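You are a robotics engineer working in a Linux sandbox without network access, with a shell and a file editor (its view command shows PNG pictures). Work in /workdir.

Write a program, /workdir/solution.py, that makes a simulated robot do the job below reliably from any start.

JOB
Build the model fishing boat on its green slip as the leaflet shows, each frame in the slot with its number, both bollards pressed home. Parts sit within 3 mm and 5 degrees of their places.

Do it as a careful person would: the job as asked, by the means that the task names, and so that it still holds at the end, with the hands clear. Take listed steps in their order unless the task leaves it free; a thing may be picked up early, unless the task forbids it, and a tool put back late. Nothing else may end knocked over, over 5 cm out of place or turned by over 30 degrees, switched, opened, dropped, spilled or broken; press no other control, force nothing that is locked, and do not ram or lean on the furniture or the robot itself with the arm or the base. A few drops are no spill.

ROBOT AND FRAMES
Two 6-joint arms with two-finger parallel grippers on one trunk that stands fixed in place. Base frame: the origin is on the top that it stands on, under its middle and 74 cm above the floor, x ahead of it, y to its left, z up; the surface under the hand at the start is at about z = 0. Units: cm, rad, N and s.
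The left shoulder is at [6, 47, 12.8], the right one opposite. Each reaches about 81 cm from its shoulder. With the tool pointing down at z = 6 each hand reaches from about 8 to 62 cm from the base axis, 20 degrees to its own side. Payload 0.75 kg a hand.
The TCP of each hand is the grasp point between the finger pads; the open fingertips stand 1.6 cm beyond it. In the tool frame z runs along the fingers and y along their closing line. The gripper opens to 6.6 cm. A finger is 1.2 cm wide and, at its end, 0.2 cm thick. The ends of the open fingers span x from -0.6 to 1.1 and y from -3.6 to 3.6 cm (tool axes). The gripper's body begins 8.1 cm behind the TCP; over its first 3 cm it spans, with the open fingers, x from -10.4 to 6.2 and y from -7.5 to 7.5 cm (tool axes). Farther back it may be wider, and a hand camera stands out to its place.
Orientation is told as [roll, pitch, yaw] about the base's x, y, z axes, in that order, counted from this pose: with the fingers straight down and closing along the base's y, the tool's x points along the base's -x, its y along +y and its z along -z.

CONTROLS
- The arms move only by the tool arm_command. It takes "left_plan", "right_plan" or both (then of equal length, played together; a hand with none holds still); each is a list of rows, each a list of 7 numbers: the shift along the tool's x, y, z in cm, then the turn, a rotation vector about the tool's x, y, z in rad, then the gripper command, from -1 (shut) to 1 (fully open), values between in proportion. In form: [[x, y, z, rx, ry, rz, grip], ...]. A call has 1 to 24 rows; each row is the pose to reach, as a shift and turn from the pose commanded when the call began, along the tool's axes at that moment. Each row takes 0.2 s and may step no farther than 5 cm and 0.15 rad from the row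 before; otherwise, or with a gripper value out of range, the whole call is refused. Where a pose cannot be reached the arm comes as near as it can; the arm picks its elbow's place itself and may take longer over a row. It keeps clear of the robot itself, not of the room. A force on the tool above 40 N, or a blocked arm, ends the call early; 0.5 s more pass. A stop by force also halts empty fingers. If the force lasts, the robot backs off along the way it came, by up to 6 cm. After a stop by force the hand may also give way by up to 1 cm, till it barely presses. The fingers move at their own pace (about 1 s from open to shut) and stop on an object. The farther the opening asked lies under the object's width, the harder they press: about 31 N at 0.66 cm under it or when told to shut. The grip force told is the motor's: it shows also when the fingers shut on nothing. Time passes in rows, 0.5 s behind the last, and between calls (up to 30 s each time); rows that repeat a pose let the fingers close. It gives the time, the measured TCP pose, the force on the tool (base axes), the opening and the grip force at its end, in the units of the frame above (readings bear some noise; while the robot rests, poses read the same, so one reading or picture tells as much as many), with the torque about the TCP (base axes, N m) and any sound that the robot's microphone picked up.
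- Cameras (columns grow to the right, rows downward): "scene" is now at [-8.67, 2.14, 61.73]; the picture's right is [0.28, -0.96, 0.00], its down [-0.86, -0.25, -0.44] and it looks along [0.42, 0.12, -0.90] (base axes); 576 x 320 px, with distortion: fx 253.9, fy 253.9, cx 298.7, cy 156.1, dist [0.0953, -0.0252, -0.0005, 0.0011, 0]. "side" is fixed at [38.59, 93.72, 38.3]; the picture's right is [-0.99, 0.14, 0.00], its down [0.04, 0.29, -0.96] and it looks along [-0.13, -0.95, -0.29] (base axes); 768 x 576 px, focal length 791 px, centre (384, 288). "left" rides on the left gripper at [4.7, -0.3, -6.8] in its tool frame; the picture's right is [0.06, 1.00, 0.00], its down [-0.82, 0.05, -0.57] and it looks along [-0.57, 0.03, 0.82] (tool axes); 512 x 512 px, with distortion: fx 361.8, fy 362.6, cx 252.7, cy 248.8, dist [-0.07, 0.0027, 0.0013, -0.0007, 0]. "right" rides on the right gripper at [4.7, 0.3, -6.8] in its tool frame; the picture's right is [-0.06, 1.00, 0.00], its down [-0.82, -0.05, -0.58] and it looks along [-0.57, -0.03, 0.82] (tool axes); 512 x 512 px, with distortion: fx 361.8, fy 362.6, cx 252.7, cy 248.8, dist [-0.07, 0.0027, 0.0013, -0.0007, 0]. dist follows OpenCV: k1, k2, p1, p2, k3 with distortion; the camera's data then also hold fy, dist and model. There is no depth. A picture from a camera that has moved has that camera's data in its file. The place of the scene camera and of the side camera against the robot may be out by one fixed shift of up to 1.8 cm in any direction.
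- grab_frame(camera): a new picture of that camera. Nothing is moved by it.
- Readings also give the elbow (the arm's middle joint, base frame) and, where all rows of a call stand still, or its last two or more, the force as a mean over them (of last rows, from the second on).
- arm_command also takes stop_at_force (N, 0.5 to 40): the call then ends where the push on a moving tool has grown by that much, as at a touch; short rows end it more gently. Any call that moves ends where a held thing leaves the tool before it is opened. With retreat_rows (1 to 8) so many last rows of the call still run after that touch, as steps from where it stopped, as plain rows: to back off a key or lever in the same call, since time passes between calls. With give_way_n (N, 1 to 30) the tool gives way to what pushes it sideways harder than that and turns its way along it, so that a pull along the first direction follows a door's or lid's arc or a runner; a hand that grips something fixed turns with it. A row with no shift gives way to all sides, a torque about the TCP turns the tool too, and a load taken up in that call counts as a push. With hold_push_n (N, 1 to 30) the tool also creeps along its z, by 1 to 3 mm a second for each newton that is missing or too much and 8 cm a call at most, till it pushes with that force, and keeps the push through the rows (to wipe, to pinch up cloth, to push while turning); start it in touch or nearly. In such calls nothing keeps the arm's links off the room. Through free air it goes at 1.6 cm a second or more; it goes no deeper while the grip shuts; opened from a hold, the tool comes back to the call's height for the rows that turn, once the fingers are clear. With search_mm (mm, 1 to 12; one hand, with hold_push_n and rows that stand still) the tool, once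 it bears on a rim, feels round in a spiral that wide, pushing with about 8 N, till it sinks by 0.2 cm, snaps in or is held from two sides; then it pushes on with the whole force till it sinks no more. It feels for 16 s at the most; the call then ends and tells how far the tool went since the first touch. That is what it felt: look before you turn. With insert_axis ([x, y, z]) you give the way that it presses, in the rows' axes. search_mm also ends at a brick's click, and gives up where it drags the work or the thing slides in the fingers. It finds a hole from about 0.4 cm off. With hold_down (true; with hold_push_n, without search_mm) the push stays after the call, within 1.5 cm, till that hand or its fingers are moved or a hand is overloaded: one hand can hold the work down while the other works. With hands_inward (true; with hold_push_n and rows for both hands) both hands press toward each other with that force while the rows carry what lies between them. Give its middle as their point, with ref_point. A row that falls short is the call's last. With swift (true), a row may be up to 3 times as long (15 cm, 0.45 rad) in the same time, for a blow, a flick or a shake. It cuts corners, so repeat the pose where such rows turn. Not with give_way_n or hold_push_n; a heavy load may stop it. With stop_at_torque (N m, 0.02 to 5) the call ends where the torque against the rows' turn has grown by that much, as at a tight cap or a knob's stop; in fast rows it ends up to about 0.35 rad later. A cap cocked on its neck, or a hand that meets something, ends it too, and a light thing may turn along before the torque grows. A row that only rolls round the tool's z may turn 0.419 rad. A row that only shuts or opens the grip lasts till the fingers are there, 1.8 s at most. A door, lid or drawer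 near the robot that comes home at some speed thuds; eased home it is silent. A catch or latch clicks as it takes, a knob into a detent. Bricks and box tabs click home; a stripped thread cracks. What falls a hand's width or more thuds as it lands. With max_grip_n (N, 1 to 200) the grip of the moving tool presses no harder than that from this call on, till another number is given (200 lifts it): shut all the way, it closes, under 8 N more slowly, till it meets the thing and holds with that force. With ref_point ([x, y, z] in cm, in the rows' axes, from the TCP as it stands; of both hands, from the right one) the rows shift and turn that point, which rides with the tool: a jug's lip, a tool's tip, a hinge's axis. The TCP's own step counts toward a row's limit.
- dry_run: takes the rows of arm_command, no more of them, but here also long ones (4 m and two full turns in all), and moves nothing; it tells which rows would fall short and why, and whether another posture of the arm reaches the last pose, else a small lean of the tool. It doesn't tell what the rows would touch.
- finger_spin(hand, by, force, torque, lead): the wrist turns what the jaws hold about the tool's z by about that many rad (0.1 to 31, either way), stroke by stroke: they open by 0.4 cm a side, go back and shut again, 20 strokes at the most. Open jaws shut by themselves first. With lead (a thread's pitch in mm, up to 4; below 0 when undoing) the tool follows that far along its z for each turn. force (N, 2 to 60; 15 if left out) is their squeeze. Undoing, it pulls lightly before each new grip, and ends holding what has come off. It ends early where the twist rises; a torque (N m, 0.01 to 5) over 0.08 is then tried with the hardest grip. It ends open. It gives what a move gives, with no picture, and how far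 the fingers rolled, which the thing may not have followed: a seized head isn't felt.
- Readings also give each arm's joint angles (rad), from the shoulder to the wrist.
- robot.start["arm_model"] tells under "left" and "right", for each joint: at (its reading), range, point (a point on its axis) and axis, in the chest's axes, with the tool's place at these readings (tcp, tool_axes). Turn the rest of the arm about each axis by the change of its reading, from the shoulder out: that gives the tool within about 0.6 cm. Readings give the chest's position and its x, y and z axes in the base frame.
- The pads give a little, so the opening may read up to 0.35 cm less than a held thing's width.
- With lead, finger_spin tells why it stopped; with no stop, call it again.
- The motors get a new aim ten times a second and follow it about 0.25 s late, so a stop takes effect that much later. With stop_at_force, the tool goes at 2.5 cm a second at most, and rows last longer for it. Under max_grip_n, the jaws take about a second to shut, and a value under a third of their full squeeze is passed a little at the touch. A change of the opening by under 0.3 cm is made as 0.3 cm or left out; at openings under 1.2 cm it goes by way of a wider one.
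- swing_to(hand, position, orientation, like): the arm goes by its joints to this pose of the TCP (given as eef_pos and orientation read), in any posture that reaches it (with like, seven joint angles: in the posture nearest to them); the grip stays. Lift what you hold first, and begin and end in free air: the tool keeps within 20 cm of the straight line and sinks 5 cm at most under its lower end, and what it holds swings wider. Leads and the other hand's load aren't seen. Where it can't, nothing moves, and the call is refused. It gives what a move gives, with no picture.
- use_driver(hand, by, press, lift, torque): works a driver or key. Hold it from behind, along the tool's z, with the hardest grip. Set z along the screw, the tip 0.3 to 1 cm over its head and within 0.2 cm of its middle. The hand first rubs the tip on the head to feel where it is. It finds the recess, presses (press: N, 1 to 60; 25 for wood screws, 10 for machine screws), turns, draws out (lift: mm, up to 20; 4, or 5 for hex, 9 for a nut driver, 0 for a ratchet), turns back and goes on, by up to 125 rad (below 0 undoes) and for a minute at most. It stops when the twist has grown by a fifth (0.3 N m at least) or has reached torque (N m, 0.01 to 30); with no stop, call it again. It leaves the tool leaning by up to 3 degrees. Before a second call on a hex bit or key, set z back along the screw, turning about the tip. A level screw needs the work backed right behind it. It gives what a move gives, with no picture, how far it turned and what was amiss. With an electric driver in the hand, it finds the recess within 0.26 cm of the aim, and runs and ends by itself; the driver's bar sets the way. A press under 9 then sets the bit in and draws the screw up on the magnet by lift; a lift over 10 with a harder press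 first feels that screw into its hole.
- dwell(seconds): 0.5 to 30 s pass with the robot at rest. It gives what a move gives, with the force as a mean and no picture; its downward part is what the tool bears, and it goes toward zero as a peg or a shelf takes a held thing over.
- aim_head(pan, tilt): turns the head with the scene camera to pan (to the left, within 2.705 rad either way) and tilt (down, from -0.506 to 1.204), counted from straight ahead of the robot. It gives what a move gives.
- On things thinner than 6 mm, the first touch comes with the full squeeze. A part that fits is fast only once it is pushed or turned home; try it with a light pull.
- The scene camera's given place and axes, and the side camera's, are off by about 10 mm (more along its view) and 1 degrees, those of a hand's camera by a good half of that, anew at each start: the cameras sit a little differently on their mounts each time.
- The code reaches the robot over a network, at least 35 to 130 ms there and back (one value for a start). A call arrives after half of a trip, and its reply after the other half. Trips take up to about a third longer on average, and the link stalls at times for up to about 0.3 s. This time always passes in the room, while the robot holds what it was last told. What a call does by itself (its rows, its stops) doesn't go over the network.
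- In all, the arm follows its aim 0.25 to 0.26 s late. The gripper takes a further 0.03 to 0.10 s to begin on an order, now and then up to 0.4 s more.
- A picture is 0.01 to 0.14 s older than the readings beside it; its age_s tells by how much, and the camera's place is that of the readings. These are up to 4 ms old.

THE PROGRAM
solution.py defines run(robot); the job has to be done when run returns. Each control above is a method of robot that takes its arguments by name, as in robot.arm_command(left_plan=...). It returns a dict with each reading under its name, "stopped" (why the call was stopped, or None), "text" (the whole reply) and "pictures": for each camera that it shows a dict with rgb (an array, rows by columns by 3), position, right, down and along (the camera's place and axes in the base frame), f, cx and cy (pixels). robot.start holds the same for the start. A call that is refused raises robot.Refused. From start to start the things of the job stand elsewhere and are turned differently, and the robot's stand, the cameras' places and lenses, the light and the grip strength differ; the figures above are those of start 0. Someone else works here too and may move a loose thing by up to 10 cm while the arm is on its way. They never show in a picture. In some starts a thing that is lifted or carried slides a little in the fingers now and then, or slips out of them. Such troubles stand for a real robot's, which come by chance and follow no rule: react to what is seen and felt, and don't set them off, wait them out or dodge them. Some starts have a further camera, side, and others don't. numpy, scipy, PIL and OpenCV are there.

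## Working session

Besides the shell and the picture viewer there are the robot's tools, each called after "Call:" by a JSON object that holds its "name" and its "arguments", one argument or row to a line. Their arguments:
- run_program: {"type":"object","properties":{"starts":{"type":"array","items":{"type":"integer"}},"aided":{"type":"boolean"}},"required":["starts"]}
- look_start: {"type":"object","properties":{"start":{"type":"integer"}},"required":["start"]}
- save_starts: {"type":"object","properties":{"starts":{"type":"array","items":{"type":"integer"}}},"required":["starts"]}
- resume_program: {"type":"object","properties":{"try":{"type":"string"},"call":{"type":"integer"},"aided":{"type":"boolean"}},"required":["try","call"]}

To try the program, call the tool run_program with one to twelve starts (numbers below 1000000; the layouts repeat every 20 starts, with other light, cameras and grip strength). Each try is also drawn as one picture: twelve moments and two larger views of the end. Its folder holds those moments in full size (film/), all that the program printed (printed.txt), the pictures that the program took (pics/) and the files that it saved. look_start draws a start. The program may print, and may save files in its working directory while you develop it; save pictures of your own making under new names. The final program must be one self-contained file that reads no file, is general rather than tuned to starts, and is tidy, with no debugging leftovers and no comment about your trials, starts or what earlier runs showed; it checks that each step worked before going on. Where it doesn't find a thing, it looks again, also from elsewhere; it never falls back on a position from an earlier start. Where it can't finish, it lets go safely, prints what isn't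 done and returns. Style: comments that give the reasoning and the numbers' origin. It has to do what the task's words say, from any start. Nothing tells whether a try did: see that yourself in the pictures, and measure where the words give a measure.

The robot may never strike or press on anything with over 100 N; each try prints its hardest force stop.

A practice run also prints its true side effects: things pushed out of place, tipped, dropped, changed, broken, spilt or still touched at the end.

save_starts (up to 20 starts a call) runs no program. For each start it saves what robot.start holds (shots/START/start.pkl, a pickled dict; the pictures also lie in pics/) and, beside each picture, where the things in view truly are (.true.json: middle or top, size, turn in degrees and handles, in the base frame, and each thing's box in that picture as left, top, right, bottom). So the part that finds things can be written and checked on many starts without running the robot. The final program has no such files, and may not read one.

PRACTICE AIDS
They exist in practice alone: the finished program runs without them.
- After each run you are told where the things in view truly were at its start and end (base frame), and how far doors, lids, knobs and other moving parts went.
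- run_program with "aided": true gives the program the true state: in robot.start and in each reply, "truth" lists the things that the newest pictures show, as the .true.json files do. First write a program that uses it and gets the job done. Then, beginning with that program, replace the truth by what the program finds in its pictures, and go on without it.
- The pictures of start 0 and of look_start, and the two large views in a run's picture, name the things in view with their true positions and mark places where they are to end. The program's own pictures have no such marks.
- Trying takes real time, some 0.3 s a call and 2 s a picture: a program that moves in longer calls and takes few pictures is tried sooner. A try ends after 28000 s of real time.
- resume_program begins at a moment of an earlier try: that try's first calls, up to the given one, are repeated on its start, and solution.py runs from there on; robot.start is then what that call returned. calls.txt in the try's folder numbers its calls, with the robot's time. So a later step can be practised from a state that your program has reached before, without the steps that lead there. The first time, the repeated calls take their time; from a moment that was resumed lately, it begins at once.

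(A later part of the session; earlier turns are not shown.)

```bash
cd /workdir; cat src/arm.py src/grasp.py src/room.py
```

```text
from room import *

# ---- Moving the arms ----

SOME_JOINTS = np.arange(1, 64)[:, None] >> np.arange(6) & 1          # every choice of one or more joints


class Trouble(Exception):
    """A step did not go as planned."""


class Arm:
    """Drives one arm by its joint angles, since that is where sag and friction act."""

    # From moves in free air (rad): how far each joint hangs under its full load, and trails when it has moved.
    SAG = np.array([0, -0.027, -0.008, -0.012, -0.010, 0])
    DRAG = np.array([0.004, 0.009, 0.006, 0.0025, 0.002, 0.004])

    def __init__(self, robot, belief, hand):
        self.robot, self.belief, self.hand = robot, belief, hand
        self.aim, self.grip, self.reply = belief.q[hand], 1.0, robot.start
        self.trim, self.pull = np.zeros(6), np.zeros(6)

    def note(self, reply):
        self.reply = reply
        for hand in HANDS:
            self.belief.read(hand, joints(reply, hand), reply[hand + '_width'])

    def aims(self, way):
        """The commands that lead the joints from where they are along these true angles."""
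        way = np.array(way)
        moves = np.diff(np.vstack([self.belief.angles(self.hand), way]), axis=0)
        self.pull, aims = np.zeros(6), []
        for q, move in zip(way, moves):
            self.pull = (self.pull + move / 0.004).clip(-1, 1)
            q = q - self.belief.error(self.hand, q)
            aims.append(q + self.SAG * Belief.load(self.hand, q) + self.DRAG * self.pull + self.trim)
        return aims

    def swing(self, q):
        """Goes to these joint readings by an absolute command, so that the commanded pose is known afterwards."""
        T = fk(self.hand, q)
        turn = Rot.from_matrix(T[:3, :3] @ np.diag([-1.0, 1, -1])).as_euler('xyz')
        self.note(self.robot.swing_to(hand=self.hand, position=T[:3, 3].tolist(), orientation=turn.tolist(),
                                      like=np.insert(q, 2, 0).tolist()))
        self.aim, self.trim = q, np.zeros(6)

    def play(self, aims, **options):
        """Plays one row for each aim."""
        for k in range(0, len(aims), 24):
            T = fk(self.hand, self.aim)
            rows = [difference(T, fk(self.hand, q)).tolist() + [self.grip] for q in aims[k:k + 24]]
            self.note(self.robot.arm_command(**{self.hand + '_plan': rows}, **options))
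            self.aim = aims[k + len(rows) - 1]
            q = self.belief.q[self.hand]
            if self.reply['stopped'] or np.linalg.norm((self.aim - q) * LEVER) > 6:
                debug('STOP', self.aim.round(2), q.round(2), self.reply.get('text', '')[:400])
                self.aim, self.pull = q, np.zeros(6)
                raise Trouble(f"the {self.hand} arm stopped short: {self.reply['stopped']}")

    def follow(self, way, step):
        """Moves along a close chain of true joint angles, by about step (cm) a row, easing in and out."""
        chain = np.array([self.aim] + self.aims(way))
        T = fk(self.hand, chain)
        length = np.maximum(np.linalg.norm(np.diff(T[:, :3, 3], axis=0), axis=1) / step,
                            np.linalg.norm(rotvec(inv(T[:-1]) @ T[1:]), axis=1) / min(0.05 * step, 0.12))
        length = np.r_[0, np.cumsum(length + 1e-9)]
        count = int(length[-1]) + 3
        pace = np.minimum(np.minimum(np.arange(1, count + 1), np.arange(count, 0, -1)), 2)
        at = np.cumsum(pace) / pace.sum() * length[-1]
        self.play(list(np.column_stack([np.interp(at, length, column) for column in chain.T])))

    def line(self, T):
        """True joint angles along the straight line from where the tool is to T."""
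        start = self.belief.tool(self.hand)
        step = difference(start, T)
        count = int(np.linalg.norm(step * (1, 1, 1, 10, 10, 10)) / 0.3) + 1
        way = self.belief.solve(self.hand, np.array([start @ nudge(step * (k + 1) / count) for k in range(count)]))
        if np.abs(np.diff(np.vstack([self.belief.angles(self.hand), way]), axis=0)).max() > 0.3:
            raise Trouble(f'the {self.hand} arm cannot go straight there')
        return way

    def slide(self, T, step=0.6, learn=True):
        """A straight move. In free air, what it misses by goes into the next command."""
        way = self.line(T)
        moved = np.abs(way[-1] - self.belief.angles(self.hand)) > 0.004
        self.follow(way, step)
        if learn:
            self.trim += (0.6 * np.where(moved, 1, 0.5) * (way[-1] - self.belief.angles(self.hand))).clip(-0.006, 0.006)

    def inch(self, step):
        """Turns some joints a little. The others are eased to the middle of their dead bands, where they stick."""
        pull, self.pull = self.pull, np.sign(step)
        aim = self.aim + self.DRAG * (self.pull - pull) * (1, 1, 1, 0, 0, 1)
        count = int(np.linalg.norm(step * LEVER) / 0.25) + 1
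        # The wrist follows a small turn only with the next shift of the tool, so the shoulder rocks in its dead band.
        rock = np.eye(6)[1] * 0.006 * (-self.pull[1] or 1)
        self.play([aim + step * (k + 1) / count for k in range(count)] + [aim + step + rock, aim + step])

    def levers(self, point):
        """How a point that rides with the tool moves for a radian of each joint."""
        twists = adjoint(self.belief.value['stand']) @ joint_twists(self.hand, self.belief.angles(self.hand))
        return twists[:3] - skew(point) @ twists[3:]

    def align(self, points, goals, near):
        """Brings points of the tool's frame to within near of their goals sideways, and 4 times that in height.

        A joint sticks and slips, and lands about 2 mrad off; so each try turns only the joints that are worth it."""
        weights = np.array([1, 1, 0.25])
        for _ in range(15):
            P = apply(self.belief.tool(self.hand), points)
            miss = (goals - P) * weights
            if np.linalg.norm(miss, axis=1).max() < near:
                break
            J = np.concatenate([self.levers(p) * weights[:, None] for p in P] + [2 * np.eye(6)]) * SOME_JOINTS[:, None]
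            wanted = np.r_[miss.ravel(), np.zeros(6)]
            steps = np.linalg.pinv(J) @ wanted * SOME_JOINTS
            left = np.einsum('nij,nj->ni', J, steps) - wanted
            step = steps[((left ** 2).sum(1) + (0.002 ** 2 * J ** 2).sum((1, 2))).argmin()]
            self.inch(step)

    def lower(self, point, depth):
        """Lowers a point by the shoulder alone. That is about as high as the deck, so the point goes straight down."""
        self.inch(np.eye(6)[1] * depth / -self.levers(point)[2, 1])

    def jaws(self, opening):
        grip = float(np.clip(2 * opening / WIDEST - 1, -1, 1))
        if grip != self.grip:
            self.grip = grip
            self.play([self.aim] * 2)

    def shut(self, force):
        self.grip = -1.0
        self.play([self.aim], max_grip_n=force)
        self.play([self.aim] * 2)
from scipy.spatial.distance import cdist
from arm import *

# ---- Where the parts go, and how they can be held ----

FRAMES = [f'frame {n}' for n in SLOT_Y]
DECK_TOP = (0, 0, DECK_THICK)
# Each part in the leaflet's order: what it sits on, its place there, and at what heights above that it has to slip in.
# A frame's own slot goes over the keel first, and halfway down it enters the keel's slot.
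JOINTS = {'keel': ('board', (0, 0, BLOCK_TOP + 0.2), (1.6,)),
          **{f'frame {n}': ('keel', (0, y, KEEL_HEIGHT - FRAME_HEIGHT), (5.2, 2.6)) for n, y in SLOT_Y.items()},
          'stringer 1': ('keel', (-NOTCH_X, 2.2, KEEL_HEIGHT - 0.82), (0.82,)),
          'stringer 2': ('keel', (NOTCH_X, 2.2, KEEL_HEIGHT - 0.82), (0.82,)),
          'deck': ('keel', (0, 0, KEEL_HEIGHT), (1.35,)),
          'wheelhouse': ('deck', (0, PLINTH_Y, DECK_THICK), (0.7,)),
          'hatch': ('deck', (0, COAMING_Y, 0.9), (0.8,)),
          'funnel': ('deck', (0, PEG_Y, DECK_THICK), (1.3,)),
          'roof': ('wheelhouse', (0, 0, 3.4), (0.8,)),
          **{f'bollard {n}': ('deck', (0, y, 0.51), (0.69,)) for n, y in enumerate(PAD_Y, 1)},
          **{name: ('deck', (0, y, DECK_THICK), (1.4,)) for name, y in SOCKET_Y.items()}}
AROUND = np.arange(24) * np.pi / 12


def turns(name):
    """The turns about its upright that leave a part the same."""
    angles = AROUND if is_round(name) else (0,) if name in ('keel', 'deck') else (0, np.pi)
    return np.array([pose(R=rot(EZ * angle)) for angle in angles])


def pinches(name):
    """Where a part can be pinched: the point, the closing line, the width, how far the tips go past it, a cost.

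    The costly ones are for a part that lies flat, upside down or hemmed in."""
    if name == 'keel':
        return [((0, y, 3.9), EX, 0.5, 0, abs(y) / 4) for y in (-4.4, 0, 4.4)] + [((0, 0, 2.8), EZ, 5.9, 0, 3)]
    if kind(name) == 'frame':
        return [((x, 0, 3.8), EY, 0.5, 0, 0) for x in (-1.4, 1.4)] + [((x, 0, 2.6), EZ, 5.2, 0, 3) for x in (-0.65, 0.65)]
    if kind(name) == 'stringer':
        return [((0, y, 0.3), EX, 0.8, 0, abs(y) / 4) for y in (-2.2, 0, 2.2)]
    if name == 'deck':
        return [((0, COAMING_Y, 1.0), EY, 4.39, 0, 0), ((0, COAMING_Y, 1.0), EX, 3.99, 0, 2)]
    if name == 'wheelhouse':
        return [((0, 0, 2.6), EX, 4.8, 0, 0), ((0, 0, 2.1), EY, 6.0, -0.6, 3)]
    if name == 'roof':
        return [((0, 0, 1.0), EX, 5.4, 0.4, 0), ((0, 0, 0.5), EX, 4.12, 0, 3)]
    if name == 'hatch':
        return [((0, 0, 1.0), EX, 4.4, 0.4, 0), ((0, 0, 1.0), EY, 4.8, 0.4, 0), ((0, 0, 0.5), EX, 3.12, 0, 3)]
    ways = {'funnel': [(3.0, 1.95, 0.6, 0.2), (3.8, 1.95, 0.6, 0), (4.8, 1.95, 0.6, 0.2), (1.2, 1.95, 0.6, 2)],
            'bollard': [(1.9, 1.34, 0.38, 0), (1.9, 1.34, 0.22, 0.7)],
            'mast': [(3.5, 0.78, 0.7, 0.4), (5.2, 0.78, 0.7, 0), (7.2, 0.7, 0.7, 0.6), (4.5, 0.78, 0.1, 2)]}[kind(name)]
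    return ([((0, 0, height), rot(EZ * angle) @ EX, *way) for height, *way in ways for angle in AROUND[:12]]
            + [((0, 0, 1.1), EZ, 2.19, 0.25, 3)] * (kind(name) == 'bollard'))


BACK = pose((0, 0, -3.0))           # the fingers come in along their length from this far
SPARE = 1.2                         # and are open this much wider than the part


@lru_cache(maxsize=None)
def grasps(name):
    """All ways to hold a part: the tool's poses in its frame, the widths and the costs."""
    rows = []
    tree = cKDTree(cloud(MESHES[name], FINE))
    for point, closing, width, depth, cost in pinches(name):
        across = np.cross(closing, EX) if abs(closing[2]) > 0.5 else -EZ
        R = [axes(rot(closing * angle) @ across, sense * closing) for angle in AROUND for sense in (1, -1)]
        G = np.array([pose(point + r @ (EZ * depth - TIP), r) for r in R])
        balls = np.vstack([jaw_balls(width + 0.5), jaw_balls(width + 0.5) - (0, 0, 1.5, 0), ARM_BALLS[6]])
        clear = (tree.query(apply(G, balls[:, :3]), distance_upper_bound=4)[0] - balls[:, 3]).min(1) > 0
        rows += [(g, width, cost) for g in G[clear]]
    return tuple(np.array(column) for column in zip(*rows))


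def twins(name):
    """For each grasp of a round part, the first one that is the same but for a turn about the part's axis."""
    _, first, back = np.unique(grasps(name)[0][:, 2].round(2) + 0.0, axis=0, return_index=True, return_inverse=True)
    return first[back]


def ease(belief, room, tools, widths, rise):
    """A cost for each of many poses in which the tool takes or leaves a part; infinite where it cannot.

    The open fingers must come in from behind, and the shut ones must be able to go up by rise."""
    hand = room.hand
    q = belief.solve(hand, np.stack([tools, tools @ BACK, pose(rise) @ tools, tools @ pose(BACK[:3, 3] / 2)], 1))
    free = slack(q - belief.value[hand + ' offset']).min(1)
    cost = np.full(len(tools), np.inf)
    sensible = (free > 0.04) & (np.ptp(q, axis=1).max(1) < 0.7) & (tools[:, 2, 2] < 0.3)
    for width in np.unique(widths):
        k = np.flatnonzero((widths == width) & sensible)
        if len(k):
            room_left = room.clearance(q[k], min(width + SPARE, WIDEST)).min(1)
            cost[k] = np.where(room_left > 0.1, 0.15 / room_left.clip(0.1) + 0.1 / free[k], np.inf)
    return cost + 0.5 * np.arccos(-tools[:, 2, 2].clip(-1, 1)) ** 2


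def hand_balls(opening):
    return np.vstack([jaw_balls(opening), ARM_BALLS[6], ARM_BALLS[4] - (0, 0, HAND, 0)])


def crowding(giver, width, takers, widths):
    """A cost for each of many second hands on a part that one hand holds; infinite where they come too close."""
    mine = hand_balls(width + SPARE)
    centres = apply(giver, mine[:, :3])
    apart = np.zeros(len(takers))
    for k, (G, other_width) in enumerate(zip(takers, widths)):
        theirs = hand_balls(other_width + SPARE)
        apart[k] = (cdist(centres, apply(G, theirs[:, :3])) - mine[:, 3:] - theirs[:, 3]).min()
    # The arms come from opposite sides, so the tools should make a wide angle.
    return np.where(apart > 0.8, 1 / apart.clip(0.8) + 2 * (takers[:, :3, 2] @ giver[:3, 2]).clip(0), np.inf)
from scipy.spatial import cKDTree
from find import *

# ---- Keeping clear ----
# The things in the room are clouds of points, the moving arm and its load are balls.

FINE, COARSE = 0.25, 0.9
LEVER = np.array([45, 45, 35, 15, 20, 10])           # about how far (cm) a radian of each joint moves the hand

# The arms stay within these bounds in x and y: 3 cm short of the two walls that the table stands against, short of
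# the things on the next bench, and not far behind the robot.
NEAREST, FARTHEST = np.array([-48, -66]), np.array([48, 74])
LEAFLET = Mesh().prism([(27.3, 0), (43, 29), (50, 0)], 1, -24, 24, 'unknown').done()       # at its nearest


def finger_balls():
    """Balls (x, y, z, radius) that fill the finger on the tool's +y side, with the gripper shut."""
    corners = MESHES['finger +'].V[:-8].reshape(-1, 4, 3)[::-1]
    balls, z = [], 1.5
    while z > -7:
        back, front, inner, outer = (np.interp(z, corners[:, 0, 2], corners[:, k, axis])
                                     for k, axis in ((0, 0), (1, 0), (0, 1), (2, 1)))
        r = max((outer - inner) / 2, 0.1)
        balls += [(x, (inner + outer) / 2, z, 1.1 * r) for x in np.linspace(back + 0.8 * r, front - 0.8 * r, 4)]
        z -= max(1.4 * r, 0.3)
    return np.array(balls)


def arm_balls():
    """For each link, balls that fill its boxes, with 0.5 cm to spare because those are known only roughly."""
    balls = {}
    for link, middle, size, pitch in ARM_BOXES[:-1]:
        count = np.round(np.array(size) / min(size)).astype(int)
        cells = (np.indices(count).reshape(3, -1).T + 0.5) / count - 0.5
        centres = apply(pose(middle, rot(EY * pitch)), cells * size)
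        balls.setdefault(link, []).append(np.insert(centres, 3, 0.43 * np.linalg.norm(size / count) + 0.5, axis=1))
    return {link: np.concatenate(rows) for link, rows in balls.items()}


FINGER_BALLS, ARM_BALLS = finger_balls(), arm_balls()


def jaw_balls(opening):
    one = FINGER_BALLS + (0, opening / 2, 0, 0)
    return np.vstack([one, one * (1, -1, 1, 1)])


def gap(tree, centres, radii, cap):
    """The least gap, up to cap, between each of many sets of balls and a cloud, the table or the room's bounds."""
    d = tree.query(centres, eps=0.05, distance_upper_bound=cap + radii.max())[0]
    inside = np.minimum(centres[..., :2] - NEAREST, FARTHEST - centres[..., :2]).min(-1)
    return (np.minimum(np.minimum(d, inside), centres[..., 2]) - radii).min(-1).clip(max=cap)


def between(a, b, step=1.0):
    """Joint angles from a to b, so close that the hand moves about one step (cm) from each to the next."""
    return np.linspace(a, b, int(np.linalg.norm((b - a) * LEVER) / step) + 2)


class Room:
    """What one arm has to keep clear of: the board, the given parts, the robot's stand and perhaps the other arm."""

    def __init__(self, belief, hand, parts, partner=()):
        """parts are pairs of a name and a pose, partner pairs of the other arm's joint angles and its opening."""
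        self.hand, self.stand, self.rng = hand, belief.value['stand'], belief.rng
        small = [(MESHES['board'], np.eye(4))] + [(MESHES[name], T) for name, T in parts]
        large = [(LEAFLET, np.eye(4))] + [(MESHES[name], self.stand @ T) for name, T in STAND]
        for q, opening in partner:
            frames = self.stand @ np.array(links(other(hand), q))
            small += [(MESHES['finger ' + side], frames[6] @ pose((0, y * opening, 0))) for side, y in zip('+-', (0.5, -0.5))]
            large += [(mesh, frames[link] @ T) for link, mesh, T in ARM_MESHES]
        self.fine, self.coarse = (
            cKDTree(np.concatenate([apply(T, cloud(mesh, spacing)) for mesh, T in small]
                                   + [apply(T, cloud(mesh, COARSE)) for mesh, T in large]), 32, False, False, False)
            for spacing in (FINE, COARSE))

    def clearance(self, q, opening, load=None, cap=0.8):
        """How far (cm, up to cap) the arm is from everything at each row of joint angles.

        load is a held part's name and its pose in the tool's frame."""
        frames = [self.stand @ T for T in links(self.hand, q)]
        centres = [apply(frames[link], balls[:, :3]) for link, balls in ARM_BALLS.items()]
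        radii = [balls[:, 3] for balls in ARM_BALLS.values()]
        least = gap(self.coarse, np.concatenate(centres, -2), np.concatenate(radii), cap)
        # A wrist that is bent far brings the hand's body against the forearm, which is 3.5 cm in radius.
        outer = ARM_BALLS[6][np.hypot(*ARM_BALLS[6].T[:2]) > 5]
        body = apply(inv(frames[3]) @ frames[6], outer[:, :3])
        body[..., 2] = body[..., 2].clip(0)
        least = np.minimum(least, 3 * (np.linalg.norm(body, axis=-1) - outer[:, 3] - 3.5).min(-1))
        balls = jaw_balls(opening)
        if load:
            balls = np.vstack([balls, np.insert(apply(load[1], cloud(MESHES[load[0]], COARSE)), 3, 0.2, axis=1)])
        todo = least > 0
        tree = self.fine if cap < 1 else self.coarse
        least[todo] = np.minimum(least[todo], gap(tree, apply(frames[6][todo], balls[:, :3]), balls[:, 3], cap))
        return least

    def route(self, a, b, opening, load=None, margin=2.0):
        """Corners of a way from a to b in joint space, or None. Two trees grow from the ends till they meet.

        The moving arm trails and sags by about 1 cm, hence the margin; near a tight end it may be less."""
        ends = np.array([a, b])
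        tight, least_slack = self.clearance(ends, opening, load, margin) - 0.3, min(slack(ends).min(), 0.05) - 0.01

        def free(p, q):
            """The points of the straight way from p toward q, up to the first that is too close."""
            way = between(p, q)
            need = (tight + 0.1 * np.linalg.norm((way[:, None] - ends) * LEVER, axis=2)).min(1).clip(max=margin - 0.01)
            bad = np.flatnonzero((self.clearance(way, opening, load, margin) < need) | (slack(way) < least_slack))
            return (way[:max(bad[0] - 1, 1)], False) if len(bad) else (way, True)

        if free(a, b)[1]:
            return [a, b]
        trees = [[[a]], [[b]]]
        for attempt in range(150):
            mine, theirs = trees[attempt % 2], trees[1 - attempt % 2]
            # Most obstacles are passed by going up and drawing the arm in, so the trees grow that way at first.
            T = fk(self.hand, ends[attempt % 2] + (ends[1 - attempt % 2] - ends[attempt % 2]) * self.rng.random() ** 4
                   * (attempt > 3))
            T[2, 3] += self.rng.uniform(4, 9 + attempt / 3)
            goal = ik(self.hand, T) + self.rng.standard_normal(6) * min(attempt / 100, 0.6)
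            goal = goal.clip(LOWEST + 0.05, HIGHEST - 0.05)
            for tree in (mine, theirs):
                branch = min(tree, key=lambda way: np.linalg.norm((way[-1] - goal) * LEVER))
                way, through = free(branch[-1], goal)
                goal = way[-1]
                tree.append(branch + [goal])
            if through:
                corners = trees[0][-1] + trees[1][-1][-2::-1]
                for pull in (1, 0.5, 1, 0.5, 0.25):
                    for k in range(len(corners) - 2, 0, -1):
                        q = corners[k] + pull * ((corners[k - 1] + corners[k + 1]) / 2 - corners[k])
                        if free(corners[k - 1], q)[1] and free(q, corners[k + 1])[1]:
                            corners[k:k + 1] = [q] * (pull < 1)
                return corners
        return None
```

```bash
cd /workdir; cat src/scout.py src/find.py
```

```text
from grasp import *

# ---- Looking about ----

REST = np.array([0.0, -0.45, 1.75, 0.0, 1.6, 0.0])       # hand in front of its shoulder, high up, fingers down
BEYOND_BOW = np.array([4, -30])                          # where the parts without a rack are laid out
TALLEST = 8.0                                            # no part that lies loose reaches this high


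def find_slip(picture):
    """The robot's base in the board's frame, from the green slip in a picture of the scene camera; or None."""
    step = 0.4
    x, y = np.meshgrid(np.arange(5, 60, step), np.arange(-50, 50, step), indexing='ij')
    Q = apply(inv(picture.told), np.stack([x, y, np.full_like(x, 2.87)], -1))
    red, green, blue = cv2.remap(picture.blurred(2), picture.project(Q).astype(np.float32), None, cv2.INTER_LINEAR).T
    mask = ((green > red + 0.03) & (green > blue + 0.02)).T.astype(np.uint8)
    count, labels, stats, _ = cv2.connectedComponentsWithStats(cv2.morphologyEx(mask, cv2.MORPH_CLOSE, np.ones((5, 5))))
    for k in 1 + np.argsort(-stats[1:, cv2.CC_STAT_AREA])[:3]:
        centre, size, angle = cv2.minAreaRect(np.float32([x[labels == k], y[labels == k]]).T)
        if abs(max(size) - 36) < 4 and abs(min(size) - 9.5) < 3:
            yaw = np.radians(angle + 90 * (size[0] > size[1]))
            return inv(pose((*centre, 0), rot(EZ * ((yaw + np.pi / 2) % np.pi - np.pi / 2))))
    return None


def borne_out(support, name, share=0.5):
    """Whether a picture showed enough of a body's edges, and showed them where they are believed to be."""
    return name in support and support[name][0] > share and support[name][1] >= 10


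def belied(support, name):
    """Whether a picture should have shown a body clearly, and did not."""
    return name in support and support[name][0] < 0.4 and support[name][1] >= 20


class Scout:
    """Moves the hands about the table and keeps the belief true with their cameras."""

    def __init__(self, robot):
        self.robot = robot
        self.belief = Belief(np.eye(4), robot.start)
        self.arms = {hand: Arm(robot, self.belief, hand) for hand in HANDS}
        self.lens = {hand: Picture(robot.start['pictures'][hand]) for hand in HANDS}

    def room(self, hand, without=(), partner=None):
        """What this hand has to keep clear of; partner are the other arm's joint angles, if not the present ones."""
        b = self.belief
        parts = [(name, b.pose(name)) for name, holder in b.holder.items() if holder != hand and name not in without]
        partner = [b.angles(other(hand))] if partner is None else partner
        return Room(b, hand, parts, [(q, b.width[other(hand)]) for q in partner])

    def load(self, hand):
        name = self.belief.held(hand)
        return name and (name, self.belief.value[name])

    def travel(self, hand, q):
        b = self.belief
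        corners = self.room(hand).route(b.angles(hand), q, b.width[hand], self.load(hand))
        if corners is None:
            raise Trouble(f'the {hand} arm has no free way')
        way = np.concatenate([between(a, c, 0.5)[1:] for a, c in zip(corners, corners[1:])])
        self.arms[hand].follow(way, 2.0 if b.held(hand) else 3.0)

    def rest(self, hand):
        if np.linalg.norm((self.belief.q[hand] - REST) * LEVER) > 5:
            self.travel(hand, REST)

    def free_hand(self, point):
        """The hand that is to look at a point, with its fingers out of the picture and the other arm out of its way."""
        b = self.belief
        hand = min(HANDS, key=lambda h: (bool(b.held(h)), np.linalg.norm(apply(b.value['stand'], SHOULDER[h]) - point)))
        if np.linalg.norm(b.tool(other(hand))[:2, 3] - point[:2]) < 35 and not b.held(other(hand)):
            self.rest(other(hand))
        self.arms[hand].jaws(WIDEST)
        return hand

    def shoot(self, hand):
        self.lens[hand] = Picture(self.robot.grab_frame(camera=hand)['pictures'][hand])
        return self.belief.see(self.lens[hand], hand)

    def look(self, hand, needed=()):
        """Takes a picture in, and tells how well it bears out each body.

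        A fit that belies the board, or misses one of the needed bodies, would spoil the calibration and is dropped."""
        b = self.belief
        before = dict(b.value), b.cov.copy()
        support = self.shoot(hand)
        if belied(support, 'board') and support['board'][1] > 80 or not all(borne_out(support, n, 0.65) for n in needed):
            debug('   picture dropped')
            b.value, b.cov = before
            return {}
        return support

    # Choosing where to look from

    def vantages(self, hand, points, distances, dips, partner=None):
        """Joint angles, clear of everything, that aim the camera from some random side at one of the points each."""
        b, rng, n = self.belief, self.belief.rng, len(points)
        turn, dip = rng.uniform(-np.pi, np.pi, n), np.radians(rng.uniform(*dips, n))
        sight = np.column_stack([np.cos(turn) * np.cos(dip), np.sin(turn) * np.cos(dip), -np.sin(dip)])
        cameras = np.tile(np.eye(4), (n, 1, 1))
        cameras[:, :3, 3] = points - sight * rng.uniform(*distances, (n, 1))
        # Any roll will do. The picture's upper half is free of the fingers, so the point is put a little above the middle.
        facing = Rot.from_euler('ZYZ', np.column_stack([turn, np.pi / 2 + dip, rng.uniform(-np.pi, np.pi, n)]))
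        cameras[:, :3, :3] = (facing * Rot.from_rotvec(rng.uniform(-0.35, -0.05, (n, 1)) * EX)).as_matrix()
        tools = cameras @ inv(b.value[hand + ' mount'])
        if len(b.holder) < len(JOINTS):
            tools = tools[(apply(tools, ARM_BALLS[6][:, :3])[..., 2].min(1) > TALLEST + 3) & (tools[:, 2, 3] > TALLEST + 2)]
        q = b.solve(hand, tools)
        q = q[slack(q - b.value[hand + ' offset']) > 0.1][:2500]
        q = q[self.room(hand, partner=partner).clearance(q, WIDEST, self.load(hand), 2.5) > 2.4]
        if len(q) < 8 and distances[1] < 45:
            return self.vantages(hand, points, (distances[0], distances[1] + 6), (dips[0], min(dips[1] + 8, 90)), partner)
        if not len(q):
            raise Trouble(f'the {hand} hand has no place to look from')
        return q[:300]

    def viewpoint(self, hand, point, doubt, belief=None, distances=(13, 24), dips=(8, 70), partner=None):
        """Joint angles from which a picture aimed at a point leaves the least doubt."""
        b, rng = belief or self.belief, self.belief.rng
        q = self.vantages(hand, np.tile(point, (12000, 1)), distances, dips, partner)
        effort = np.linalg.norm((q - b.angles(hand)) * LEVER, axis=1)
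        tried = np.argsort(effort * rng.uniform(0.3, 1, len(q)))[:30]
        return q[min(tried, key=lambda k: doubt(b.foresee(self.lens[hand], hand, q[k])) * (1 + effort[k] / 300))]

    def inspect(self, name, hand=None, distances=(15, 26), dips=(20, 80), needed=()):
        """Looks at a part from where a picture would tell most about it, even if it has shifted a little."""
        b = self.belief
        hand = hand or self.free_hand(b.middle(name))
        weights = np.r_[1, 1, 0.5, np.full(2, MESHES[name].radius / 2), MESHES[name].radius / 2 * (not is_round(name))]

        def doubt(seen):
            A = adjoint(inv(b.pose(name) @ pose(MESHES[name].centre))) @ seen.twist(name) * weights[:, None]
            return np.sqrt(np.trace(A @ seen.cov @ A.T))

        later = b.copy()
        later.loosen(name, 0.03, 0.01)
        self.travel(hand, self.viewpoint(hand, b.middle(name), doubt, later, distances, dips))
        return self.look(hand, needed)

    # Finding

    def begin(self):
        """Finds the board, fixes each camera's seat and arm by a first picture of it, and finds all parts."""
        b = self.belief
        for arm in self.arms.values():
            arm.swing(REST)
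        for pan, tilt in ((0, 1.05), (0, 0.85), (0.35, 1.0), (-0.35, 1.0)):
            self.robot.aim_head(pan=pan, tilt=tilt)
            stand = find_slip(Picture(self.robot.grab_frame(camera='scene')['pictures']['scene']))
            if stand is not None:
                break
        else:
            raise Trouble('the green slip is not to be seen')
        b.value['stand'] = stand
        for name, T in racked().items():
            b.place(name, T, (0.1, 0.1, 0.01), 0.015)
        seen = []
        for hand, names in (('left', ('frame 4', 'keel', 'stringer 1')), ('right', ('tall mast', 'keel'))):
            needed = ('board', f'{hand} finger +', f'{hand} finger -')
            if not any(self.inspect('deck', hand, (30, 36), (50, 90), needed) for _ in range(6)):
                raise Trouble(f'the {hand} camera does not show the board')
            seen += [self.inspect(name, hand, (20, 28)) for name in names]
            if hand == 'left':
                self.rest(hand)
        self.seek([name for name in JOINTS if name not in b.holder], BEYOND_BOW, 17)
        if {'bollard 1', 'bollard 2'} <= b.holder.keys() and b.middle('bollard 1')[1] > b.middle('bollard 2')[1]:
            b.swap('bollard 1', 'bollard 2')
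        for name in racked():
            if not any(borne_out(support, name, 0.6) for support in seen):
                self.check(name)

    def check(self, name):
        """Looks whether a part is where it is believed to be, and seeks it if it is not."""
        b = self.belief
        T = b.pose(name)
        b.loosen(name, 0.15, 0.04)
        if not borne_out(self.inspect(name), name, 0.55) and not self.confirm(name, T, 1.5):
            self.seek([name], apply(T, MESHES[name].centre), 8)

    def confirm(self, name, T, shift=0.3):
        """Whether the part is at about T: it is sought anew in a close picture, and must then show in a second one."""
        b = self.belief
        b.forget(name)
        b.place(name, T, (shift, shift, 0.5), 0.2)
        point, far = b.middle(name), max(17, 1.7 * MESHES[name].radius)
        hand = self.free_hand(point)
        try:
            # From straight above, a part that is upside down may look the same.
            self.travel(hand, self.viewpoint(hand, point, lambda seen: np.linalg.norm(seen.doubt(name)), None,
                                             (far, far + 9), (45, 70)))
        finally:
            b.forget(name)
        self.look(hand)
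        for merit, T in Ground(b, self.lens[hand], hand).find(name, [(T, shift)])[:2]:
            if merit > 0.25 and np.linalg.norm(apply(T, MESHES[name].centre) - point) < 3 + 4 * shift:
                b.place(name, T, 0.2, 0.1)
                b.fit(self.lens[hand], hand)
                if borne_out(self.inspect(name, hand, (far - 3, far + 9)), name, 0.55):
                    debug('found', name, round(merit, 2), b.middle(name).round(1), b.pose(name)[2, :3].round(2))
                    return True
                b.forget(name)
        debug('refuted', name, point.round(1))
        return False

    def overlook(self, odds):
        """Looks down on as much as can be of the likely places; their odds fall where it has seen the ground."""
        b, rng = self.belief, self.belief.rng
        points = PLACES[rng.choice(len(PLACES), 3000, p=odds ** 2 / (odds ** 2).sum())]
        hand = self.free_hand(points[0])
        lens = self.lens[hand]
        fingers = View(lens, b.camera(hand), [body for body in b.bodies(hand) if body[0].startswith(hand)])
        free = np.uint8(faces(fingers) < 0)

        def covered(camera, mask):
            """The places that lie near enough, and well inside the free part of a picture."""
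            Q = apply(inv(camera), PLACES)
            mask = cv2.erode(mask, np.ones((13, 13)), borderValue=0)
            inside = cv2.remap(mask, np.float32(lens.project(Q) / 4)[None], None, cv2.INTER_NEAREST)[0]
            return (inside > 0) & (Q[:, 2] > 0) & (np.linalg.norm(Q, axis=1) < 1.35 * camera[2, 3])

        def worth(q):
            camera = b.value['stand'] @ fk(hand, q) @ b.value[hand + ' mount']
            return odds[covered(camera, free)].sum() / (1 + np.linalg.norm((q - b.angles(hand)) * LEVER) / 400)

        self.travel(hand, max(self.vantages(hand, points, (28, 36), (58, 90)), key=worth))
        self.look(hand)
        ground = Ground(b, self.lens[hand], hand)
        odds[covered(ground.camera, free)] *= 0.5
        odds[covered(ground.camera, np.ascontiguousarray(ground.colours.bare[2::4, 2::4]))] *= 0.4
        return ground

    def seek(self, names, near, spread):
        """Looks over the table, from this place outward, till the parts are found."""
        b, refuted = self.belief, []
        odds = np.exp(-0.5 * (np.linalg.norm(PLACES[:, :2] - near[:2], axis=1) / spread) ** 3) + 0.002
        for _ in range(30):
            missing = [name for name in names if name not in b.holder]
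            if not missing:
                return
            ground = self.overlook(odds)
            sightings = [(merit, name, T) for name in missing for merit, T in ground.find(name)
                         if merit > (0.15 if kind(name) == 'bollard' else 0.3)]
            # The large parts come first, since a bit of one of them may look like a small one.
            for merit, name, T in sorted(sightings, key=lambda one: (kind(one[1]) == 'bollard', -one[0])):
                middle, eye = apply(T, MESHES[name].centre), ground.camera[:3, 3]
                taken = [apply(b.pose(part), cloud(MESHES[part], COARSE)) for part in missing if part in b.holder]
                taken += [place[None] for what, place, best in refuted if what == kind(name) and merit < best + 0.1]
                if name in b.holder or any(np.linalg.norm(np.cross(P - eye, unit(middle - eye)), axis=1).min() < 0.8 for P in taken):
                    continue
                if not self.confirm(name, T):
                    refuted.append((kind(name), middle, merit))
        debug('not found', missing)
from belief import *

# ---- Finding parts that may lie anywhere ----

CELL, SPAN, WAYS = 0.2, 24, 16        # the ground's grid (cm), its half width, and the number of edge directions
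LEVEL = 0.5                           # edges are taken to lie at a multiple of this height
PLACES = np.stack(np.meshgrid(np.arange(-20, 40, 2.0), np.arange(-62, 63, 2.0), [0.5]), -1).reshape(-1, 3)
SHADE = np.float32([0.925, 0.985, 1.09])      # in the shade, blue falls off more than red


def kind(name):
    return name.rstrip(' 123456').split()[-1]


def is_round(name):
    return kind(name) in ('funnel', 'bollard', 'mast')


def floor(xy):
    """The height of the ground at these places: the table's, the board's or the slip's."""
    height = np.zeros(xy.shape[:-1])
    for middle, size, top in FLATS:
        height[(np.abs(xy - middle) < np.array(size) / 2).all(-1)] = top
    return height


def grounded(mesh, up):
    """The pose of a mesh that touches the ground at the origin with this direction of its own pointing up."""
    R = axes(up, EX if abs(up[1]) > 0.7 else EY).T
    return pose(-np.r_[(R @ mesh.centre)[:2], (mesh.V @ R[2]).min()], R)


def resting(name):
    """The poses in which a part can lie on level ground at the origin, but for a turn about the vertical."""
    ups = dict(keel=(EX, -EX), frame=(EY,), stringer=(EZ,), deck=(EZ, -EZ), wheelhouse=(EZ, -EZ, EX, EY), hatch=(EZ, -EZ),
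               roof=(EZ, -EZ), funnel=(EZ, -EZ, EX), bollard=((1, 0, 0.1), -EZ), mast=(EX,))[kind(name)]
    return [grounded(MESHES[name], up) for up in ups]


def like_paint(logs, paint):
    """How much (0 to 1) log colours look like a paint in more or less light.

    Tints hold to about 0.04, except that gloss washes a strong colour out toward the lamp's white."""
    own = LOG_COLOUR[paint] - LOG_COLOUR[PAINT['white']]
    own = (own - (own @ THIRD)[..., None]).astype(np.float32)
    d = logs - LOG_COLOUR[paint].astype(np.float32)
    light = d @ THIRD
    tint = d - light[..., None] * SHADE
    tint = tint - own * ((tint * own).sum(-1) / ((own * own).sum(-1) + 0.1)).clip(-0.3, 0.1)[..., None]
    return np.exp(-0.5 * ((tint * tint).sum(-1) / 0.08 ** 2 + (light / np.where(light > 0, 0.5, 1.2)) ** 2))


def faces(view):
    """The face that every fourth pixel of a view shows, or -1."""
    pixels = np.stack(np.meshgrid(*(np.arange(2, n, 4) for n in view.picture.size)), -1)
    return view.cast(view.picture.rays(pixels))[0][1].reshape(pixels.shape[:2])


class Colours:
    """A picture's log colours as they would be in standard light, taken from the board and the table in it."""

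    def __init__(self, picture, view):
        face = faces(view)
        ground = [k for k, name in enumerate(view.names) if name in ('table', 'board')]
        bare = np.isin(view.tri_owner[face], ground) & (face >= 0)
        level = bare & (view.up[face] > 0.9)
        excess = (picture.blurred(1)[2::4, 2::4] - LOG_COLOUR[view.paint[face]])[level]
        self.logs = picture.blurred(1) - np.float32(np.median(excess, 0) if len(excess) > 200 else -0.15)
        self.bare = cv2.resize(cv2.erode(np.uint8(bare), np.ones((2, 2))), picture.size.tolist())

    def share(self, view, name):
        """How much the pixels that should show a part have its colours."""
        k = view.names.index(name)
        corners = view.picture.project(view.tris[view.tri_owner == k].reshape(-1, 3)).clip(0, view.picture.size - 1)
        pixels = np.stack(np.meshgrid(*np.linspace(corners.min(0), corners.max(0), 40).T), -1).astype(np.float32)
        face = view.cast(view.picture.rays(pixels))[0][1].reshape(40, 40)
        mine = (view.tri_owner[face] == k) & (face >= 0)
        logs = cv2.remap(self.logs, pixels, None, cv2.INTER_LINEAR)
        return like_paint(logs[mine], view.paint[face[mine]]).mean() if mine.any() else 0


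class Ground:
    """A picture laid flat on the ground, in which parts are sought by their colours and their outlines from above."""

    def __init__(self, belief, picture, hand):
        self.belief, self.picture, self.hand = belief, picture, hand
        self.camera = camera = belief.camera(hand)
        sight = camera[:3, :3] @ (0, -0.15, 1)
        centre = camera[:3, 3] - sight * camera[2, 3] / min(sight[2], -0.5)
        self.xy = centre[:2] + np.stack(np.meshgrid(*[np.arange(-SPAN, SPAN, CELL)] * 2, indexing='ij'), -1)
        self.floor = floor(self.xy)
        self.colours = Colours(picture, View(picture, camera, belief.bodies(hand)))
        self.flats, self.maps = {}, {}

    def flat(self, level):
        """The colours that the cells have if they lie this high above the ground, their slopes, and which are in sight."""
        if level not in self.flats:
            Q = apply(inv(self.camera), np.dstack([self.xy, self.floor + level * LEVEL]))
            uv = self.picture.project(Q).astype(np.float32)
            logs = cv2.remap(self.colours.logs, uv, None, cv2.INTER_LINEAR)
            seen = cv2.erode(cv2.remap(self.colours.bare, uv, None, cv2.INTER_NEAREST), np.ones((3, 3))) > 0
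            seen &= ((self.xy > PLACES[0, :2]) & (self.xy < PLACES[-1, :2])).all(-1)
            self.flats[level] = logs, 3 * np.array(np.gradient(cv2.GaussianBlur(logs, (0, 0), 0.8), axis=(0, 1))), seen
        return self.flats[level]

    def edges(self, level, way, expect):
        """How much each cell looks like an edge at this height, facing this way, with this step in colour."""
        if (level, way, expect) not in self.maps:
            _, (dx, dy), seen = self.flat(level)
            c, s = np.float32([np.cos(way * 2 * np.pi / WAYS), np.sin(way * 2 * np.pi / WAYS)])
            want = np.float32(expect)
            across, along = likeness(c * dx + s * dy, want, False), np.abs((c * dy - s * dx) @ THIRD)
            score = (across / (across + along + 0.1 + 0.4 * np.linalg.norm(want))).astype(np.float32)
            self.maps[level, way, expect] = np.where(seen, score, np.float32(0.1))
        return self.maps[level, way, expect]

    def patches(self, level, paints):
        """How much more each cell looks like one of these paints than like bare wood."""
        if (level, paints) not in self.maps:
            logs, _, seen = self.flat(level)
            mine, wood = (np.max([like_paint(logs, p) for p in ps], 0) for ps in (paints, (PAINT['table'], PAINT['board'])))
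            self.maps[level, paints] = np.where(seen, mine / (mine + wood + 0.1), 0.1).astype(np.float32)
        return self.maps[level, paints]

    def outline(self, name, rest):
        """Points on a resting part's edges as seen from straight above, their directions and steps in colour."""
        mesh = MESHES[name]
        view = View(self.picture, pose((0, 0, 20 + 2 * mesh.radius), rot(EX * np.pi)),
                    [(name, mesh, rest), ('ground', box_mesh((200, 200, 1), 'board'), pose((0, 0, -0.5)))])
        S = view.sample(2, owners=[0])
        contrast = np.linalg.norm(S['expect'], axis=1)
        S = pick(S, contrast > min(0.4 * contrast.max(), 0.1))
        S = pick(S, slice(None, None, len(S['P']) // 50 + 1))
        # An edge is the same from either side, so all are taken from light to dark.
        sense = np.where(S['expect'].sum(1) > 0, -1, 1)[:, None]
        normal = S['normal'] * sense
        return S['P'], np.arctan2(-normal[:, 1], normal[:, 0]), list(map(tuple, (S['expect'] * sense * 4).round() / 4))

    def mean(self, points, maps):
        """For each cell, the mean of the maps at these offsets from it."""
        n, pad = len(self.xy), int(np.abs(points[:, :2]).max() / CELL) + 2
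        total = np.zeros((n + 2 * pad, n + 2 * pad), np.float32)
        for (i, j), one in zip(pad - np.round(points[:, :2] / CELL).astype(int), maps):
            total[i:i + n, j:j + n] += one
        return total[pad:-pad, pad:-pad] / len(points)

    def guesses(self, name):
        """The poses at which a part fits best, best first, each with its score."""
        found, mesh = [], MESHES[name]
        # Points inside a part show one of its paints from whichever side it is seen.
        inside = cloud(mesh, 0.3)
        inside = 0.85 * inside[::len(inside) // 30 + 1] + 0.15 * mesh.centre
        for rest in resting(name):
            P, facing, expect = self.outline(name, rest)
            body = apply(rest, inside)
            paints = tuple(np.unique(mesh.paint[mesh.N @ rest[2, :3] > (0.9 if name in ('roof', 'hatch') else -1)]))
            patches = [self.patches(level, paints) for level in np.round(body[:, 2] / LEVEL).astype(int)]
            upright = abs(rest[2, 2]) > 0.9
            whole = 0.01 if upright and is_round(name) else np.pi if upright and name not in ('keel', 'deck') else 2 * np.pi
            levels = np.round(P[:, 2] / LEVEL).astype(int)
            best, turn = np.zeros(self.floor.shape), np.zeros(self.floor.shape)
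            for yaw in np.arange(0, whole, min(1.5 * CELL / np.linalg.norm(P[:, :2], axis=1).max(), 0.2)):
                R = rot(EZ * yaw)
                ways = np.round((facing + yaw) * WAYS / (2 * np.pi)).astype(int) % WAYS
                score = self.mean(P @ R.T, map(self.edges, levels, ways, expect)) * self.mean(body @ R.T, patches)
                turn[score > best] = yaw
                best = np.maximum(best, score)
            for _ in range(3):
                i, j = np.unravel_index(best.argmax(), best.shape)
                found.append((best[i, j], pose((*self.xy[i, j], self.floor[i, j]), rot(EZ * turn[i, j])) @ rest))
                best[max(i - 6, 0):i + 7, max(j - 6, 0):j + 7] = 0
        self.maps = {}
        return sorted(found, key=lambda guess: -guess[0])

    def find(self, name, hints=()):
        """Places where the part seems to be, best first: the merit (0 to 1) and the pose of each.

        The best guesses and the hints are fitted to the picture, and judged by their edges and their colours."""
        guesses, fitted, found = self.guesses(name), [], []
        tries = [(T, 0.3) for score, T in guesses[:5] if score > max(0.07, 0.5 * guesses[0][0])]
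        for T, shift in tries + list(hints):
            twin = self.belief.copy()
            twin.place(name, T, (shift, shift, 0.3), (0.12, 0.12, 0.12))
            share, count = twin.fit(self.picture, self.hand).get(name, (0, 0))
            if count >= 8:
                merit = share * self.colours.share(twin.view(self.picture, self.hand), name) * (1 - 0.05 * (T[2, 2] < -0.5))
                fitted.append((merit, twin.pose(name), twin.middle(name)))
                debug('     ', name, 'edge %.2f/%d merit %.2f' % (share, count, merit), T[2, :3].round(1), twin.middle(name).round(1))
        for merit, T, middle in sorted(fitted, key=lambda one: -one[0]):
            if all(np.linalg.norm(middle - apply(known, MESHES[name].centre)) > 1.2 for _, known in found):
                found.append((merit, T))
        return found
```

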